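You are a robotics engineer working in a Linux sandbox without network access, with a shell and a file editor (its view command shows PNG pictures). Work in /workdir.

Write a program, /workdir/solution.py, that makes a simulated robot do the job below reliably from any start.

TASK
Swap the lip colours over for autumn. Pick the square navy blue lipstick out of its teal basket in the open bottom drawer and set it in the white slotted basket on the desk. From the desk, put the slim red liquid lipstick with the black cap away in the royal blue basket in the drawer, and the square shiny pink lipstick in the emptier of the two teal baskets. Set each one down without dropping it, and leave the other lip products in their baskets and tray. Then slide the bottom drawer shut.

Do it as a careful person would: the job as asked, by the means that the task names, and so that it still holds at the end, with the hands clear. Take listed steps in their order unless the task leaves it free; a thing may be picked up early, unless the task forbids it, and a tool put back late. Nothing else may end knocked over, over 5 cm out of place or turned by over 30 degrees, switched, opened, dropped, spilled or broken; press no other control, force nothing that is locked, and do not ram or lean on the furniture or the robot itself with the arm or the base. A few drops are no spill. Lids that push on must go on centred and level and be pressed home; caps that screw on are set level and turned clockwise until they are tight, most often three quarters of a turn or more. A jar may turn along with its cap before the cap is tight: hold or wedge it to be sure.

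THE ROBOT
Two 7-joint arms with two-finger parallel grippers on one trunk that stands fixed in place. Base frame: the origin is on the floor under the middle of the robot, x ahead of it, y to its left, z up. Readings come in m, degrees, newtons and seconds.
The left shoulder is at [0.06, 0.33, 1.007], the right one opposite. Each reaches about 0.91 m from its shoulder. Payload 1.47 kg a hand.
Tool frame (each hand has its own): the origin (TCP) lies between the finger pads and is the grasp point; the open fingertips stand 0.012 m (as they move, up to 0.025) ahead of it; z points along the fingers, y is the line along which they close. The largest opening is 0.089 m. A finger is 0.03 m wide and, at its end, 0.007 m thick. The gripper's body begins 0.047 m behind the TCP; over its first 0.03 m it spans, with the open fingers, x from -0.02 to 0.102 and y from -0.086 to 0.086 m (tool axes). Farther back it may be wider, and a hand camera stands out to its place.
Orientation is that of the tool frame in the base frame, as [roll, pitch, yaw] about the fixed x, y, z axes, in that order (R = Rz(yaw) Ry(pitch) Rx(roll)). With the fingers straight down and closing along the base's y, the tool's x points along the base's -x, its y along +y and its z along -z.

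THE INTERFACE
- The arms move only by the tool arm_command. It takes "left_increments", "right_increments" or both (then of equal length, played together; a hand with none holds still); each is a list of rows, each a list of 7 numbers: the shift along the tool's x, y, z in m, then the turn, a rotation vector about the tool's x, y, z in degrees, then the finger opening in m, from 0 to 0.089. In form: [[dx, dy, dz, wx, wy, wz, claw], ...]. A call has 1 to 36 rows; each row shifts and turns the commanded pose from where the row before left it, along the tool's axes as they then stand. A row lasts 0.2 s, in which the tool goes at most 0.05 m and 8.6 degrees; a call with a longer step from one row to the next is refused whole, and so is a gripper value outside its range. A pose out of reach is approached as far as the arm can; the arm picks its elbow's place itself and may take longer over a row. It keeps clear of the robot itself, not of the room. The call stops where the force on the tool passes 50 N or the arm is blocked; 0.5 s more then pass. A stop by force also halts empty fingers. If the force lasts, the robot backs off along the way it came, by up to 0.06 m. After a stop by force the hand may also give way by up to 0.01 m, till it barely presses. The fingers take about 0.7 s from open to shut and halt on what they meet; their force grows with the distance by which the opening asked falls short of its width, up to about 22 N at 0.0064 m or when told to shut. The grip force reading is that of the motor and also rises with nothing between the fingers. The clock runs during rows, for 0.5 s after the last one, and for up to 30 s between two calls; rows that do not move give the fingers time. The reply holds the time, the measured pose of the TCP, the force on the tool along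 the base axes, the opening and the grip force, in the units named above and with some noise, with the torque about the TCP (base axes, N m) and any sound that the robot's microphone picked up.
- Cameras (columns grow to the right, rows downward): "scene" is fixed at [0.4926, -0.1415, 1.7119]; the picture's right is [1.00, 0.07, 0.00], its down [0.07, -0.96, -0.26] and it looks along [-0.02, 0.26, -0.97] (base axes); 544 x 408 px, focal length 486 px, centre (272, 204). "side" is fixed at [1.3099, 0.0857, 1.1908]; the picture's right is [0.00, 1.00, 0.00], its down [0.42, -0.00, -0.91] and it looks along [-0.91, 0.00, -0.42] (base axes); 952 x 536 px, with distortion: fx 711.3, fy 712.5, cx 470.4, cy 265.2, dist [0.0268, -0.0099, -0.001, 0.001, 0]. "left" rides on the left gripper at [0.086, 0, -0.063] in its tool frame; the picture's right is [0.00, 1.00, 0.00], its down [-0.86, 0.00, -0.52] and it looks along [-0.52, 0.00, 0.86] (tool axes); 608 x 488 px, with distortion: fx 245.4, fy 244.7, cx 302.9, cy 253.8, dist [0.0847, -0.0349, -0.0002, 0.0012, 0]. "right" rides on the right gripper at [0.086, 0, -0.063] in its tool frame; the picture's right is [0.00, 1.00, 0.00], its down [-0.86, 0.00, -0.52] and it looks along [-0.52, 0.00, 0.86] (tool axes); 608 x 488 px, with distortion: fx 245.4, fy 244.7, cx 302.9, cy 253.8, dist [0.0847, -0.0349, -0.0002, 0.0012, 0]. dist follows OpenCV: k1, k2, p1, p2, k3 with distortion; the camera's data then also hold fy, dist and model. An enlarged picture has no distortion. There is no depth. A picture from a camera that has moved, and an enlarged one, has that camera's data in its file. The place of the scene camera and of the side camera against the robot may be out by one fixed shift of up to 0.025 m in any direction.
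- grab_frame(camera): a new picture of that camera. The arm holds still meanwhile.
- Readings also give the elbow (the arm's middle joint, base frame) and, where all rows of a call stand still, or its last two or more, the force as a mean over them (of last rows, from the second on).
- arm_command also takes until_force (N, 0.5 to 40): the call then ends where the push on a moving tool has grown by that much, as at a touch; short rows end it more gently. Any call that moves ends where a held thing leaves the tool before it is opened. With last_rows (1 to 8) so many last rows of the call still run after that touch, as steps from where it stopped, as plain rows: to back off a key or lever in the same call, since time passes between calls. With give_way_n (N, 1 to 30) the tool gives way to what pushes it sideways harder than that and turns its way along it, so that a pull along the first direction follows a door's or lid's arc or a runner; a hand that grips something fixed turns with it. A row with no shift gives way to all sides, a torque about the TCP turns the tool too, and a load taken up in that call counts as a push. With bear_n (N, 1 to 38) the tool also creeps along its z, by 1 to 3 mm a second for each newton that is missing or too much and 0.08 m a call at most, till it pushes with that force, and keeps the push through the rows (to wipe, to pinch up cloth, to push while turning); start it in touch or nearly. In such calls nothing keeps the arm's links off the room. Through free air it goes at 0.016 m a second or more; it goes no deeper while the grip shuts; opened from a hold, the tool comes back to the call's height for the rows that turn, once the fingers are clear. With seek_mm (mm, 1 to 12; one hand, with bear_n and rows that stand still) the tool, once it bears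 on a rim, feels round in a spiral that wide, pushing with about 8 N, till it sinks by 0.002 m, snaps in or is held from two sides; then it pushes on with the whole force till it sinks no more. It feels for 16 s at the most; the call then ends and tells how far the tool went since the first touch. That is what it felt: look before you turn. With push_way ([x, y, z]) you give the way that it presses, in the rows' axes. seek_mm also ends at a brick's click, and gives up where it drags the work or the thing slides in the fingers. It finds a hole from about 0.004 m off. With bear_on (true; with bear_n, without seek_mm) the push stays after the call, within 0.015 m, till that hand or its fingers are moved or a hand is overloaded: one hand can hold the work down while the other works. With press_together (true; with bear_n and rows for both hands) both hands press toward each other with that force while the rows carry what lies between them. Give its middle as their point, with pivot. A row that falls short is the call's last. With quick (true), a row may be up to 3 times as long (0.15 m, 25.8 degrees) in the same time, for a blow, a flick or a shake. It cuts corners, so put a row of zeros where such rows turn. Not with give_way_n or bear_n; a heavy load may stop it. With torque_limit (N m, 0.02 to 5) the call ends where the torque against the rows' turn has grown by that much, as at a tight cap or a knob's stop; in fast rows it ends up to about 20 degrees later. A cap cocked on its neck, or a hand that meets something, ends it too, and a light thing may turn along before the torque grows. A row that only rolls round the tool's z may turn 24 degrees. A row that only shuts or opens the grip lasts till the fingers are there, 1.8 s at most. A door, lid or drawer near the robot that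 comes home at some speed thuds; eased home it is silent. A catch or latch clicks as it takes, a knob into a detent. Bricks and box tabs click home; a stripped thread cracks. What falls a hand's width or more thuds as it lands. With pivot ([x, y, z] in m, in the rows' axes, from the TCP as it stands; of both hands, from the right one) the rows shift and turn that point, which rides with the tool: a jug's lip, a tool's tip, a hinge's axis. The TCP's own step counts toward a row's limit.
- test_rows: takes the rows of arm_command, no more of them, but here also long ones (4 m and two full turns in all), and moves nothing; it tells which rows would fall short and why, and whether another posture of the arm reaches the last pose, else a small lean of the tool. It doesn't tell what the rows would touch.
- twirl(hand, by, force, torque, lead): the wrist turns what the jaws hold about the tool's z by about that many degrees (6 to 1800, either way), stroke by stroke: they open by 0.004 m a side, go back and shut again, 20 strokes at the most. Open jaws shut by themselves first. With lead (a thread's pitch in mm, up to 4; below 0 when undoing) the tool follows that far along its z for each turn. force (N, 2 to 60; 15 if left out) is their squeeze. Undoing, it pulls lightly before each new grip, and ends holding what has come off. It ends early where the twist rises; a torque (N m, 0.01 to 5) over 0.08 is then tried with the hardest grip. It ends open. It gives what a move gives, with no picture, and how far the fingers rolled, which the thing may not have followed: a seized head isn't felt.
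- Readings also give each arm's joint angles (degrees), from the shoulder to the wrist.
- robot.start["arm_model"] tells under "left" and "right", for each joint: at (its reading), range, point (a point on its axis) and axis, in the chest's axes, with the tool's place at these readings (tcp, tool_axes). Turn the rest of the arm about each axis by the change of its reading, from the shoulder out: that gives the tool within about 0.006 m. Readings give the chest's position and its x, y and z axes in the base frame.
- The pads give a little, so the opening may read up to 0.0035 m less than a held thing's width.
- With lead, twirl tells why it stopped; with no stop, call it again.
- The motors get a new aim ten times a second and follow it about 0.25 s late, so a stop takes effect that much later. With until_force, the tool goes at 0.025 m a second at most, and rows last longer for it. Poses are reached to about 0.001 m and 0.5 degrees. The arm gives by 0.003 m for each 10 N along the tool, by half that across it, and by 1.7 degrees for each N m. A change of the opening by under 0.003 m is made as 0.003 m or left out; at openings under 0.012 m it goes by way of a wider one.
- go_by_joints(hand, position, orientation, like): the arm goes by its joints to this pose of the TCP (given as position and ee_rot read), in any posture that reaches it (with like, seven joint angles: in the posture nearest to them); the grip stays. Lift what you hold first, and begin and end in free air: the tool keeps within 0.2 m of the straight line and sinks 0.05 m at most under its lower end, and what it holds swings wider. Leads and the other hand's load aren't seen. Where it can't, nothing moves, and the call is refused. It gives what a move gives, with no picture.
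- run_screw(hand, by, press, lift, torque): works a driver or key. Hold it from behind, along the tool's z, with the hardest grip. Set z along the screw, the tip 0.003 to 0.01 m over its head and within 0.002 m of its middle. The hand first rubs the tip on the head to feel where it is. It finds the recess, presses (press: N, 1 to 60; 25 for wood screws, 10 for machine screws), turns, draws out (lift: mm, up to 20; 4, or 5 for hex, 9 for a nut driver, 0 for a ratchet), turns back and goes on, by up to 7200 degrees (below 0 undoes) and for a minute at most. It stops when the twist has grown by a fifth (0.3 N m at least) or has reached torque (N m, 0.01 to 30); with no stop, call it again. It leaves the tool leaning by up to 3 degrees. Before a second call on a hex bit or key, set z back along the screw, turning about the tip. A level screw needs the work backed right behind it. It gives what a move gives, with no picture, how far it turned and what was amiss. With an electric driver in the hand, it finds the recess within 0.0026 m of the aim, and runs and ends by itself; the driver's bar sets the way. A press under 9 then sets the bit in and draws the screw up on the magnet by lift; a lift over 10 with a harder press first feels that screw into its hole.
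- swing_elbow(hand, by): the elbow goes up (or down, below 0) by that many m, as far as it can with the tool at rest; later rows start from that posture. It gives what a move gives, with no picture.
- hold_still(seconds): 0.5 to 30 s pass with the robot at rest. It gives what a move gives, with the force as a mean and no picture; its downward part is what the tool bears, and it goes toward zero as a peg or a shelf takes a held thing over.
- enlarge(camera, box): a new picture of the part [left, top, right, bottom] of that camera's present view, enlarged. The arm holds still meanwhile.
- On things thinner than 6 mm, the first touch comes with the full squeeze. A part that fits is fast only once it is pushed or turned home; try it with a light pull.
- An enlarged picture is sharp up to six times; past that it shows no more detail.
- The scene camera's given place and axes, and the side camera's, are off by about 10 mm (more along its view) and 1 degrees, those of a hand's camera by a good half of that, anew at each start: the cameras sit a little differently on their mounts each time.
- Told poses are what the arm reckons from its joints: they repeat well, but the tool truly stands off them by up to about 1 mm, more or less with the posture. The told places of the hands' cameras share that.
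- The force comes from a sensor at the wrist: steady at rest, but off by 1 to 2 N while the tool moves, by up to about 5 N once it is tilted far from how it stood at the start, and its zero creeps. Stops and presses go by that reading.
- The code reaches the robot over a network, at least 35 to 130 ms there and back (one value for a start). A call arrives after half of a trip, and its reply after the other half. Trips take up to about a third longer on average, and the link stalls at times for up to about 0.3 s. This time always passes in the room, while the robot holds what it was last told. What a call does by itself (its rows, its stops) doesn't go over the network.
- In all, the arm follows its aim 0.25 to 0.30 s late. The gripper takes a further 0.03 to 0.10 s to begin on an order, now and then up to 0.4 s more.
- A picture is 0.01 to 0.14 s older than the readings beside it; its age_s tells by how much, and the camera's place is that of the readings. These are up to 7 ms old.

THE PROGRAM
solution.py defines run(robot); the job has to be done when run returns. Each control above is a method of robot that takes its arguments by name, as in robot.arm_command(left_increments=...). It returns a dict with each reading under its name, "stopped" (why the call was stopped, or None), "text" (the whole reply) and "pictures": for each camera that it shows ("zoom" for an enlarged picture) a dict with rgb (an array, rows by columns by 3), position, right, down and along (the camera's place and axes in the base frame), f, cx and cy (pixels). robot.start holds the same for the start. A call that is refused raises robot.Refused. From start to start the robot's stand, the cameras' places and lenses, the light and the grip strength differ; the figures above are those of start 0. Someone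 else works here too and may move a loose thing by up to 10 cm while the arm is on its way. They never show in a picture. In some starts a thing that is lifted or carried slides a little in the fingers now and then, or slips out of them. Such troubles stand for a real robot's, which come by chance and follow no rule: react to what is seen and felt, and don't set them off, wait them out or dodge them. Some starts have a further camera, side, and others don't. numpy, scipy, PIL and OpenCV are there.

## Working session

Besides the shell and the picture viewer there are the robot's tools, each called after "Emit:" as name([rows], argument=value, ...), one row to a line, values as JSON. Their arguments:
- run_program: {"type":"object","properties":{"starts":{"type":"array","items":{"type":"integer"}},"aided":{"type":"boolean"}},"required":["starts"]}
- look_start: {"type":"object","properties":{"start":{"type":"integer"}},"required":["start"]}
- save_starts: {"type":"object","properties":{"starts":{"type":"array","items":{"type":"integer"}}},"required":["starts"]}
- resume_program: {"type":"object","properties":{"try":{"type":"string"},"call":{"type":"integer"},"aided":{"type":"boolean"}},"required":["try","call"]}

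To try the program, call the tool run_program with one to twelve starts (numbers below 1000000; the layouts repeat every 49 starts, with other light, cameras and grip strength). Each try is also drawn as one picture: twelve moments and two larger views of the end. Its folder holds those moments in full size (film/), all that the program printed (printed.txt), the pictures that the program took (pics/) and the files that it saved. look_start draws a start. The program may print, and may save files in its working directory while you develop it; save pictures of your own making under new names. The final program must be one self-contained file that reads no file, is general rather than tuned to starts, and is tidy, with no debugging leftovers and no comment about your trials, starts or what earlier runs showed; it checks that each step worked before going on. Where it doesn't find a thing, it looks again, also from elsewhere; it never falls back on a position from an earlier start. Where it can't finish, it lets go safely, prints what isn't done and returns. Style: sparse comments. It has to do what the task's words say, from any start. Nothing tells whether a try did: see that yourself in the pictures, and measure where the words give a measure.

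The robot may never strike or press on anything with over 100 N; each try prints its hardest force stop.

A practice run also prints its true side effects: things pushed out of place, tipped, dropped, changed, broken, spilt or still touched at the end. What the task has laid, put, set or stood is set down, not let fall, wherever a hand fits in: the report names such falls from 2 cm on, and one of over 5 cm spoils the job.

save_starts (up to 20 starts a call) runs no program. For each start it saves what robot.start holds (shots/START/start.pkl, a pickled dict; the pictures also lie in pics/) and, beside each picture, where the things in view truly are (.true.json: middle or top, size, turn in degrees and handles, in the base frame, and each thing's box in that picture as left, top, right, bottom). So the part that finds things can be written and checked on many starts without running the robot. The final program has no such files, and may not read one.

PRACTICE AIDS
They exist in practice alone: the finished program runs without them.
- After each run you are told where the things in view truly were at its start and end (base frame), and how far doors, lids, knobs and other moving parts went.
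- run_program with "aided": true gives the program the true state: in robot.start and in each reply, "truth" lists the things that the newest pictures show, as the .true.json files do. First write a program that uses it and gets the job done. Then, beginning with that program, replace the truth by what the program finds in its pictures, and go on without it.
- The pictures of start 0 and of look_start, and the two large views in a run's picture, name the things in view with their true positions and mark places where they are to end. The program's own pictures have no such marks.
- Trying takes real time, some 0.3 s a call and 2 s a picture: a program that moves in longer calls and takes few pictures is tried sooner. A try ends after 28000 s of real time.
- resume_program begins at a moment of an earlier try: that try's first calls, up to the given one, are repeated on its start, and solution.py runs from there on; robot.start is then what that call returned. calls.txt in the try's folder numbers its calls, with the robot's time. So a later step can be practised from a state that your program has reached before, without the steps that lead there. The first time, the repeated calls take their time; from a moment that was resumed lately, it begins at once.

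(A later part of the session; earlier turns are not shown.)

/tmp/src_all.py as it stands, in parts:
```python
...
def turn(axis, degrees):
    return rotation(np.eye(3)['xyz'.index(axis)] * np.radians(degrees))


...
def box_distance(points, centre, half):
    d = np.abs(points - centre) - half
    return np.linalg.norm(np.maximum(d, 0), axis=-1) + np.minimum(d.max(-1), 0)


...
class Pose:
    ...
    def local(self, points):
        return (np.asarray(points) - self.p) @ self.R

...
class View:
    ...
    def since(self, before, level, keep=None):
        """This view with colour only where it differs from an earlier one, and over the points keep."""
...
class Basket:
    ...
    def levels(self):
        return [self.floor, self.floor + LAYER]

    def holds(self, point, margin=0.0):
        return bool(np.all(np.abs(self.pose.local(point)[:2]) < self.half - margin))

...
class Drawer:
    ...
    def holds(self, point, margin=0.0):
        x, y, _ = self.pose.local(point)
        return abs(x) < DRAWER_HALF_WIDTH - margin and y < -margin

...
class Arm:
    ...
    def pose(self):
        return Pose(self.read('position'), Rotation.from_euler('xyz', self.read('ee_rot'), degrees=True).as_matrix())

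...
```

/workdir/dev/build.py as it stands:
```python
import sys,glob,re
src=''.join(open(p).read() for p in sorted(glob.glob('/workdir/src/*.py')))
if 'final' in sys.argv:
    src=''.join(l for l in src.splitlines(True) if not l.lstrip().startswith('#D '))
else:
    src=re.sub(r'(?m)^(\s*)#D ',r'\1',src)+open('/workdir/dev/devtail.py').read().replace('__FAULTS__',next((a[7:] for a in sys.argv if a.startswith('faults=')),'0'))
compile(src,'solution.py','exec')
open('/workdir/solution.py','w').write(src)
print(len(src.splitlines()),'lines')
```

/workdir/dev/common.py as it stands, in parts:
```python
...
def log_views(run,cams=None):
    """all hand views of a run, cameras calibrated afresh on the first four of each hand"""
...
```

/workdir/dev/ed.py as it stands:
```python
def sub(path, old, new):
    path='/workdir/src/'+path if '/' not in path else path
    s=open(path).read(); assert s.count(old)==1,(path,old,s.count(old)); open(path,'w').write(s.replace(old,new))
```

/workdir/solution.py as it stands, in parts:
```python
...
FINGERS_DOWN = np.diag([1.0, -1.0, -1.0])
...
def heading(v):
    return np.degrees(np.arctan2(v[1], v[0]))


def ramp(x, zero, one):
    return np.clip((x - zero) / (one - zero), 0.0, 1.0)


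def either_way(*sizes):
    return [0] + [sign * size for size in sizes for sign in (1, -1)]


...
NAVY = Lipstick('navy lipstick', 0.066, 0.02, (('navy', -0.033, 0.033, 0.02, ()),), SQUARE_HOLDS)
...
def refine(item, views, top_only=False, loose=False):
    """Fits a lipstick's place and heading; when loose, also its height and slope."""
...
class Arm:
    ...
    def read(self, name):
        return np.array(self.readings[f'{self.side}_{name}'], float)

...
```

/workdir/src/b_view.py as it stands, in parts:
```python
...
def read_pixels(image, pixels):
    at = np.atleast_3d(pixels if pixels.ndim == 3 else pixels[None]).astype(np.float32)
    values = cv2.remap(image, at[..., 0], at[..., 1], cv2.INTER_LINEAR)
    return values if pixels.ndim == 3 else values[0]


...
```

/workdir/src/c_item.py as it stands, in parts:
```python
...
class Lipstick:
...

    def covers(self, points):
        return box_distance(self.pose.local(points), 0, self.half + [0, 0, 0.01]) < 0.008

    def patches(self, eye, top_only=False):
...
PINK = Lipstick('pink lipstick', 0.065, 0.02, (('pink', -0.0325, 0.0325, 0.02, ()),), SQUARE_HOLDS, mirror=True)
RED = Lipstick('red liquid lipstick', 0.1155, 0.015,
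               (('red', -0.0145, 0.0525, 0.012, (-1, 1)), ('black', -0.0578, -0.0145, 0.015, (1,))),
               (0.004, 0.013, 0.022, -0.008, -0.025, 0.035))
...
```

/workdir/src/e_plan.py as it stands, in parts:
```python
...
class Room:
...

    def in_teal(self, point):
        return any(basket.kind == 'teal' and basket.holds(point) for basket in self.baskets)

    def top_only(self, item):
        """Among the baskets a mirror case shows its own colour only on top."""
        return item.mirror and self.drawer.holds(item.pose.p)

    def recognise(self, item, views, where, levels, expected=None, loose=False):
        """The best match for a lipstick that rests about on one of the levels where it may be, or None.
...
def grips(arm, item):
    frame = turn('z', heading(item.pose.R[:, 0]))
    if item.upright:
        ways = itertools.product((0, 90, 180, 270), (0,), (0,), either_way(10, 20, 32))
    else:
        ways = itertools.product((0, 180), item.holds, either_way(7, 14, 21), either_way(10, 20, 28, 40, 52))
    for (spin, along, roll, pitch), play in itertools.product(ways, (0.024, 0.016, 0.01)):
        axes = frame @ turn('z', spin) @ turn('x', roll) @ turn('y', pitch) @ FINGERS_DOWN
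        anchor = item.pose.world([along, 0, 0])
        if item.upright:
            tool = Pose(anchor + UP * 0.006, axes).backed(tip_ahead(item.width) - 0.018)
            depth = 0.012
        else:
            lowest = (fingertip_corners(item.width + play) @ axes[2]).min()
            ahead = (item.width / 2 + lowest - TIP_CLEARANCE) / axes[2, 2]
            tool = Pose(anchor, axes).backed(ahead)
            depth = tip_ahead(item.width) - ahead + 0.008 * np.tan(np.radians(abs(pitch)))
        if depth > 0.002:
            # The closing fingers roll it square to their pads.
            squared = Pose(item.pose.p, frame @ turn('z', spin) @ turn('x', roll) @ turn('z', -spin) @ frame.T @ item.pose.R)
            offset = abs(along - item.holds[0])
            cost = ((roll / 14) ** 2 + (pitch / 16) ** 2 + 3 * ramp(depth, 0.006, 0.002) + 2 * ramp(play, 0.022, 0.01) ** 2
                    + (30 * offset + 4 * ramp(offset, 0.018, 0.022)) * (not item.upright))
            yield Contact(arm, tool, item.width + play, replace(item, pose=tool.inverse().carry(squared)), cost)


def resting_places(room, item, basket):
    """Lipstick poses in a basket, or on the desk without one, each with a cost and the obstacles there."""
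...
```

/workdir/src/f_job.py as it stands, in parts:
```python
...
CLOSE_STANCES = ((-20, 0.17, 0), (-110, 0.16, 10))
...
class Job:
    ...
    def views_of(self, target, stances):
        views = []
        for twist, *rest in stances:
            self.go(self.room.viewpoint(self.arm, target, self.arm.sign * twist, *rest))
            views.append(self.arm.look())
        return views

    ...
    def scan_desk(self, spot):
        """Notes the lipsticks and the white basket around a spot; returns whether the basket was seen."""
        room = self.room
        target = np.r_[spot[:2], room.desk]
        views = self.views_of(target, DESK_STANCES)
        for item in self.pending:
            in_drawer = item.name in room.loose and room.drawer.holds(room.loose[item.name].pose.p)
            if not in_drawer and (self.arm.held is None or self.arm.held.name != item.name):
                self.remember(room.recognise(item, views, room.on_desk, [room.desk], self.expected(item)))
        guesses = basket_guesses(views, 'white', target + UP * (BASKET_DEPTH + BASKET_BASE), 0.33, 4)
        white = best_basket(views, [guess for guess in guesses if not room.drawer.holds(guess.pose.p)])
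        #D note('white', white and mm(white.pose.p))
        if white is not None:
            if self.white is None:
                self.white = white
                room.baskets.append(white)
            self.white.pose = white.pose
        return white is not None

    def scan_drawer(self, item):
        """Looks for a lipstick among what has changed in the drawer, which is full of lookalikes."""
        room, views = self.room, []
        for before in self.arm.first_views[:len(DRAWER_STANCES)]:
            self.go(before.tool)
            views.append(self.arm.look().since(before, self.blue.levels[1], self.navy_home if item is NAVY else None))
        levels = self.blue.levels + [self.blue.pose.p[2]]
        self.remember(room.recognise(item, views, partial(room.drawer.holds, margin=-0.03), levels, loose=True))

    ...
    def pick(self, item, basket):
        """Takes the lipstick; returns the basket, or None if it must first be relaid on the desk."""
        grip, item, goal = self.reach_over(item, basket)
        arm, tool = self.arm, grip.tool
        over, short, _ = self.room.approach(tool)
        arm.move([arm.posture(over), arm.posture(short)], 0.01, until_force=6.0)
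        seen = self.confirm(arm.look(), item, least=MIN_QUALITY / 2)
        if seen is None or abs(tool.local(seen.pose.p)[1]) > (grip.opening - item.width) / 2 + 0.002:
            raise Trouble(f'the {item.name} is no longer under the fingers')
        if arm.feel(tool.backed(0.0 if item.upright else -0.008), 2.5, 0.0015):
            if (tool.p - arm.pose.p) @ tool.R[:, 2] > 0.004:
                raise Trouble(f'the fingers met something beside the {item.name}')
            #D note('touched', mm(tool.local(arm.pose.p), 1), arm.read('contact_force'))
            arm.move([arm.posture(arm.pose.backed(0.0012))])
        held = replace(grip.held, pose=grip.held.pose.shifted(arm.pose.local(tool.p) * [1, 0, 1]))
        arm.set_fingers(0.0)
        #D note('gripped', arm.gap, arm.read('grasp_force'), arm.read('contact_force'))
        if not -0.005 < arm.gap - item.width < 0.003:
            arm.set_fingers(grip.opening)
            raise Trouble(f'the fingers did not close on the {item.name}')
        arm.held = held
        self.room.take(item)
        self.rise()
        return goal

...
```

View /workdir/dev/m1.png

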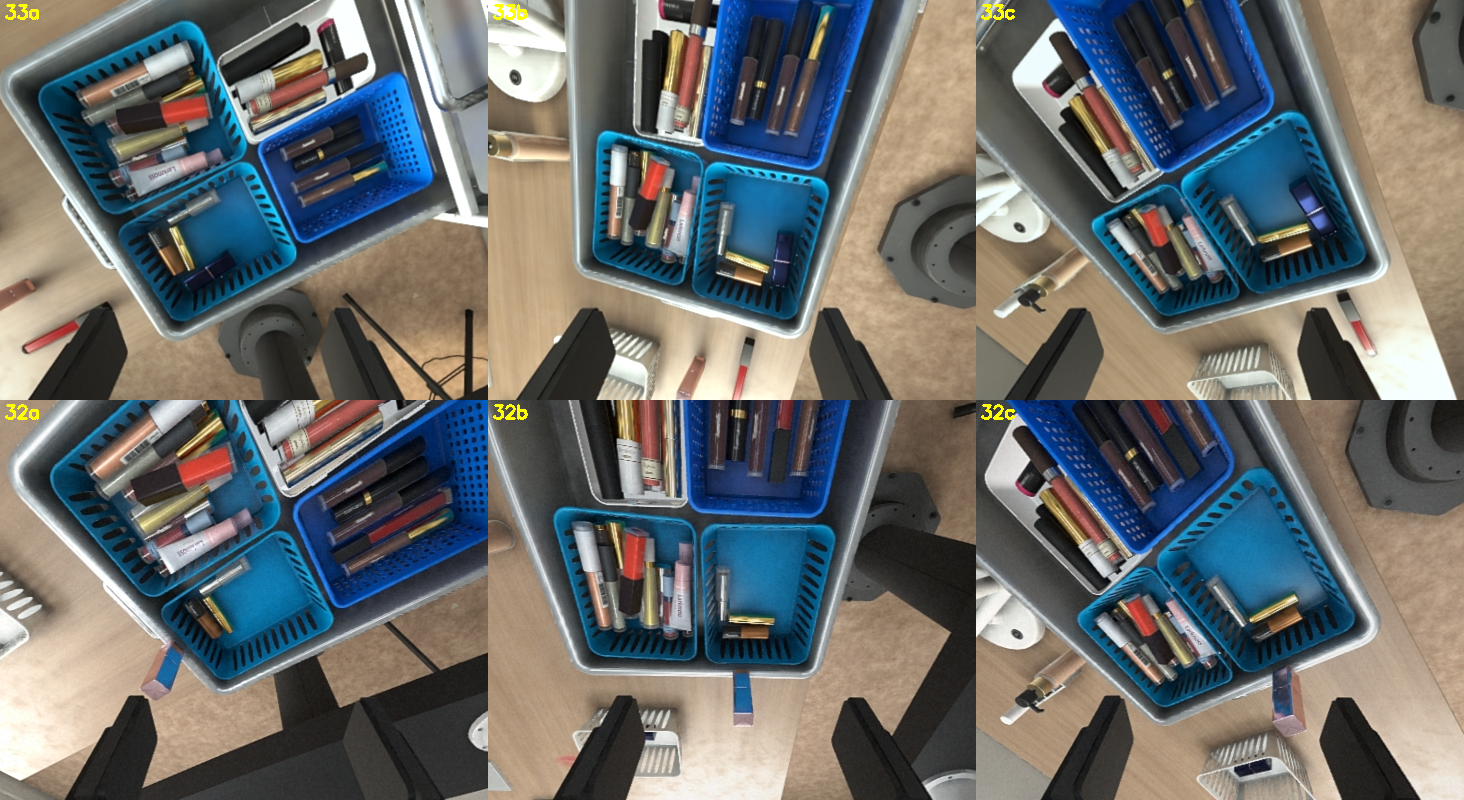

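```bash
cd /workdir && python - <<'EOF'
import sys
sys.path.insert(0,'dev')
from ed import sub
sub('c_item.py', '''    def covers(self, points):
        return box_distance(self.pose.local(points), 0, self.half + [0, 0, 0.01]) < 0.008
''', '''    def covers(self, points, margin=0.008):
        return box_distance(self.pose.local(points), 0, self.half + [0, 0, 0.01]) < margin
''')
sub('e_plan.py', '''    def in_teal(self, point):
''', '''    def in_drawer(self, point):
        """In the drawer or on its rim, and not where a known lipstick lies."""
        return self.drawer.holds(point, -0.03) and not any(item.covers(point, 0.02) for item in self.loose.values())

    def in_teal(self, point):
''')
sub('f_job.py', 'partial(room.drawer.holds, margin=-0.03), levels', 'room.in_drawer, levels')
sub('f_job.py', '''            in_drawer = item.name in room.loose and room.drawer.holds(room.loose[item.name].pose.p)
            if not in_drawer and''', '''            stowed = item.name in room.loose and room.drawer.holds(room.loose[item.name].pose.p)
            if not stowed and''')
sub('f_job.py', 'if not -0.005 < arm.gap - item.width < 0.003:', 'if not -0.004 < arm.gap - item.width < 0.003:')
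EOF
grep -h "gripped" runs/009*/notes.txt runs/01*/notes.txt | awk '{print $5}' | sort | uniq -c; grep -n "confirm" runs/015_start32/notes.txt | sed -n '6,12p'
cat > dev/t26.py <<'EOF'
from common import *
V,room,D=log_views('015_start32')
print([v.side[0] for v in V])
side=V[24].side; first=[v for v in V if v.side==side][:4]
blue=room.baskets[2]
views=[v.since(b,blue.levels[1]) for v,b in zip(V[24:28],first)]
room.loose[RED.name]=replace(RED,pose=Pose(np.array([0.472,-0.250,0.738]),turn('z',-90)))
m=room.recognise(PINK,views,room.in_drawer,blue.levels+[blue.pose.p[2]],loose=True)
print(m and (m.pose.p*1000,m.upright,m.quality))
EOF
cd dev && python t26.py
```

```text
     13 0.0151
     29 0.0152
      4 0.0153
      1 0.0154
      1 0.0164
      1 0.0198
      4 0.0199
     19 0.02
      9 0.0201
      2 0.0202
      4 0.0203
     14 0.0204
     15 0.0205
      1 0.0209
      2 0.0212
      1 0.0216
      2 0.022
      1 0.0223
      3 0.0224
51:[47 p15 t115] confirm L(459.4 139.1 727.4) h90 q0.71 -> L(459.6 141.6 727.4) h90 q0.95
52:[49 p16 t120] confirm L(459.6 141.6 727.4) h90 q0.95 -> L(459.8 143 727.4) h90 q0.82
65:[60 p19 t147] confirm L(458.2 146.7 727.4) h90 q0.66 -> L(458.7 146.8 727.4) h90 q0.91
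66:[62 p20 t152] confirm L(458.7 146.8 727.4) h90 q0.91 -> L(458.6 147.6 727.4) h90 q0.45
79:[74 p22 t180] confirm L(485.8 -246.3 754.2) h-99 q0.66 -> L(473 -247.2 738.5) h-93 q0.76
82:[76 p23 t187] confirm U(529.1 159.8 752.4) h14 q0.70 -> U(529.6 159.4 752.4) h10 q0.85
83:[78 p24 t191] confirm U(529.6 159.4 752.4) h10 q0.85 -> U(529.6 160.3 752.4) h7 q0.86
['l', 'l', 'l', 'l', 'l', 'l', 'l', 'l', 'l', 'l', 'l', 'l', 'l', 'l', 'l', 'l', 'l', 'l', 'l', 'l', 'l', 'l', 'l', 'l', 'l', 'l', 'l', 'l', 'l', 'l', 'l', 'l', 'l', 'l', 'l', 'l', 'l', 'l', 'l', 'l', 'l', 'l', 'l', 'l', 'l', 'l', 'l', 'l', 'l', 'l', 'l', 'l']
(array([499.4,   9.3, 826.4]), True, 0.4951666593551636)
```

```bash
cd /workdir && python dev/build.py final && awk 'length>120 {print FILENAME":"FNR": "length": "$0}' src/*.py | grep -v "#D " ; python - <<'EOF'
import ast,collections,re
src=open('/workdir/solution.py').read(); t=ast.parse(src)
used=collections.Counter()
for n in ast.walk(t):
    if isinstance(n,ast.Name) and isinstance(n.ctx,ast.Load): used[n.id]+=1
    if isinstance(n,ast.Attribute) and isinstance(n.ctx,ast.Load): used[n.attr]+=1
for n in ast.walk(t):
    if isinstance(n,(ast.FunctionDef,ast.ClassDef)) and not used[n.name] and not n.name.startswith('__'): print('unused def',n.name)
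    if isinstance(n,(ast.Import,ast.ImportFrom)):
        for a in n.names:
            if not used[(a.asname or a.name)]: print('unused import',a.name)
    if isinstance(n,ast.Attribute) and isinstance(n.ctx,ast.Store) and not used[n.attr]: print('unused attr',n.attr)
for n in t.body:
    if isinstance(n,ast.Assign):
        for x in n.targets:
            if isinstance(x,ast.Name) and not used[x.id]: print('unused const',x.id)
for f in ast.walk(t):
    if isinstance(f,ast.FunctionDef):
        loads={n.id for n in ast.walk(f) if isinstance(n,ast.Name) and isinstance(n.ctx,ast.Load)}
        stores={n.id for n in ast.walk(f) if isinstance(n,ast.Name) and isinstance(n.ctx,ast.Store)}|{a.arg for a in f.args.args}
        u=stores-loads-{'_','self'}
        if u: print('unused local',f.name,u)
print([l.strip() for l in src.splitlines() if '#' in l])
EOF
```

```text
1533 lines
src/b_view.py:270: 124:                 shown = ((sight * normals).sum(1) < 0.18 * sight[:, 2]) & (read_pixels(view.open_view, at + 3 * out) > 0.99)
src/e_plan.py:188: 125:             squared = Pose(item.pose.p, frame @ turn('z', spin) @ turn('x', roll) @ turn('z', -spin) @ frame.T @ item.pose.R)
src/e_plan.py:190: 123:             cost = ((roll / 14) ** 2 + (pitch / 16) ** 2 + 3 * ramp(depth, 0.006, 0.002) + 2 * ramp(play, 0.022, 0.01) ** 2
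src/e_plan.py:241: 131:     places, onward = resting_places(replace(room, loose={k: v for k, v in room.loose.items() if k != item.name}), item, basket), {}
src/f_job.py:120: 121:             navy = navy or room.recognise(NAVY, self.views_of(basket.pose.p, CLOSE_STANCES), room.in_teal, basket.levels)
src/f_job.py:183: 122:         seen = max((refine(guess, [view], self.room.top_only(guess)) for guess in guesses), key=lambda item: item.quality)
unused def run
['# Sizes of the things, in metres.', 'LAYER = 0.018  # of lip products lying in a basket', "FRONT_SETBACK = 0.014  # of the drawer's face behind its rim", 'HANDLE = (0.047, 0.027, 0.042)  # half width, reach beyond the rim, height over the desk', 'CABINET = (0.165, 0.40, 0.315)  # half width, depth, height with what lies on it', 'WOOD_WARMTH = 0.34  # log(R/B) of the desk', "# ---------------------------------------------------------------- the gripper's shape", '# ---------------------------------------------------------------- pictures', '# Likelihoods from a = log(R/G) and b = log(B/G), both relative to grey, and log brightness v.', '# ---------------------------------------------------------------- baskets and drawer', 'pose: Pose  # middle of the rim; y runs along the long side', 'contents: np.ndarray = field(default_factory=lambda: np.zeros((0, 3)))  # in its own frame', "pose: Pose  # middle of the front rim's outer edge; y points out of the cabinet", '# ---------------------------------------------------------------- lipsticks', 'parts: tuple  # colour, from, to (along its length), width, the ends that do not show the colour', 'holds: tuple  # where along its length it may be gripped when it lies, best first', 'pose: Pose = None  # z points up; x runs along it when it lies', '# ----------------------------------------------------------------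 arms', 'GIVE = 0.0008  # of the arm and fingers under load, metres per newton', 'self.held = None  # a lipstick, with its pose in the tool frame', 'self.first_views = []  # of the drawer, before this hand took anything', '# ---------------------------------------------------------------- planning', 'HOVER = 0.14  # height of the tool over the desk between baskets', 'loose: dict = field(default_factory=dict)  # lipsticks by name, where last seen', 'held: Lipstick  # with its pose in the tool frame', '# The closing fingers roll it square to their pads.', '# ---------------------------------------------------------------- the job', 'PARK = (0.22, 0.08, 0.12)  # ahead of, outside of and over the shoulder', 'PARK_JOINTS = (-20, -45, 0, 127, 0, 98, -110)  # elbow up, far from all limits', '# Stances for looking: twist of the hand, distance, lean.', "DESK_SPOTS = ((0.03, 0.17), (-0.06, 0.09), (0.12, 0.22), (0.0, 0.3), (0.14, 0.06))  # from the drawer's front", '# ---- getting about', '# ---- finding things', '# Each fit improves the mount, and with it the guesses of the next round.', '# ---- moving a lipstick', '# ---- the drawer']
```

```bash
cd /workdir && python - <<'EOF'
import sys
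sys.path.insert(0,'dev')
from ed import sub
sub('b_view.py', '''                shown = ((sight * normals).sum(1) < 0.18 * sight[:, 2]) & (read_pixels(view.open_view, at + 3 * out) > 0.99)
''', '''                overhangs = (sight * normals).sum(1) < 0.18 * sight[:, 2]
                shown = overhangs & (read_pixels(view.open_view, at + 3 * out) > 0.99)
''')
sub('e_plan.py', '''            squared = Pose(item.pose.p, frame @ turn('z', spin) @ turn('x', roll) @ turn('z', -spin) @ frame.T @ item.pose.R)
            offset = abs(along - item.holds[0])
            cost = ((roll / 14) ** 2 + (pitch / 16) ** 2 + 3 * ramp(depth, 0.006, 0.002) + 2 * ramp(play, 0.022, 0.01) ** 2
                    + (30 * offset + 4 * ramp(offset, 0.018, 0.022)) * (not item.upright))
''', '''            squared = Pose(item.pose.p, facing @ turn('x', roll) @ facing.T @ item.pose.R)
            offset = abs(along - item.holds[0])
            cost = ((roll / 14) ** 2 + (pitch / 16) ** 2 + 3 * ramp(depth, 0.006, 0.002)
                    + 2 * ramp(play, 0.022, 0.01) ** 2 + 30 * offset + 4 * ramp(offset, 0.018, 0.022))
''')
sub('e_plan.py', '''    frame = turn('z', heading(item.pose.R[:, 0]))
    if item.upright:
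        ways = itertools.product((0, 90, 180, 270), (0,), (0,), either_way(10, 20, 32))''', '''    if item.upright:
        ways = itertools.product((0, 90, 180, 270), (0,), (0,), either_way(10, 20, 32))''')
sub('e_plan.py', '''        axes = frame @ turn('z', spin) @ turn('x', roll) @ turn('y', pitch) @ FINGERS_DOWN
''', '''        facing = turn('z', heading(item.pose.R[:, 0]) + spin)
        axes = facing @ turn('x', roll) @ turn('y', pitch) @ FINGERS_DOWN
''')
sub('e_plan.py', '''    places, onward = resting_places(replace(room, loose={k: v for k, v in room.loose.items() if k != item.name}), item, basket), {}
''', '''    others = {name: other for name, other in room.loose.items() if name != item.name}
    places, onward = resting_places(replace(room, loose=others), item, basket), {}
''')
sub('f_job.py', '''            navy = navy or room.recognise(NAVY, self.views_of(basket.pose.p, CLOSE_STANCES), room.in_teal, basket.levels)
''', '''            if navy is None:
                navy = room.recognise(NAVY, self.views_of(basket.pose.p, CLOSE_STANCES), room.in_teal, basket.levels)
''')
sub('f_job.py', '''        seen = max((refine(guess, [view], self.room.top_only(guess)) for guess in guesses), key=lambda item: item.quality)
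''', '''        matches = [refine(guess, [view], self.room.top_only(guess)) for guess in guesses]
        seen = max(matches, key=lambda match: match.quality)
''')
EOF
python dev/build.py final && awk 'length>120' solution.py | wc -l; grep -n "note(\|#D\|pickle\|open(" solution.py | head; cp solution.py /tmp/final_v1.py; md5sum solution.py
```

```text
1537 lines
0
487f6a55d5b3c3c0ee265ee477f35fa6  solution.py
```

```bash
python3 -c "
import random; r=random.SystemRandom(); print([r.randrange(1000,1000000) for _ in range(12)])"
```

```text
[560585, 85728, 490391, 835230, 339021, 63020, 218657, 430635, 819680, 568689, 27081, 630591]
```

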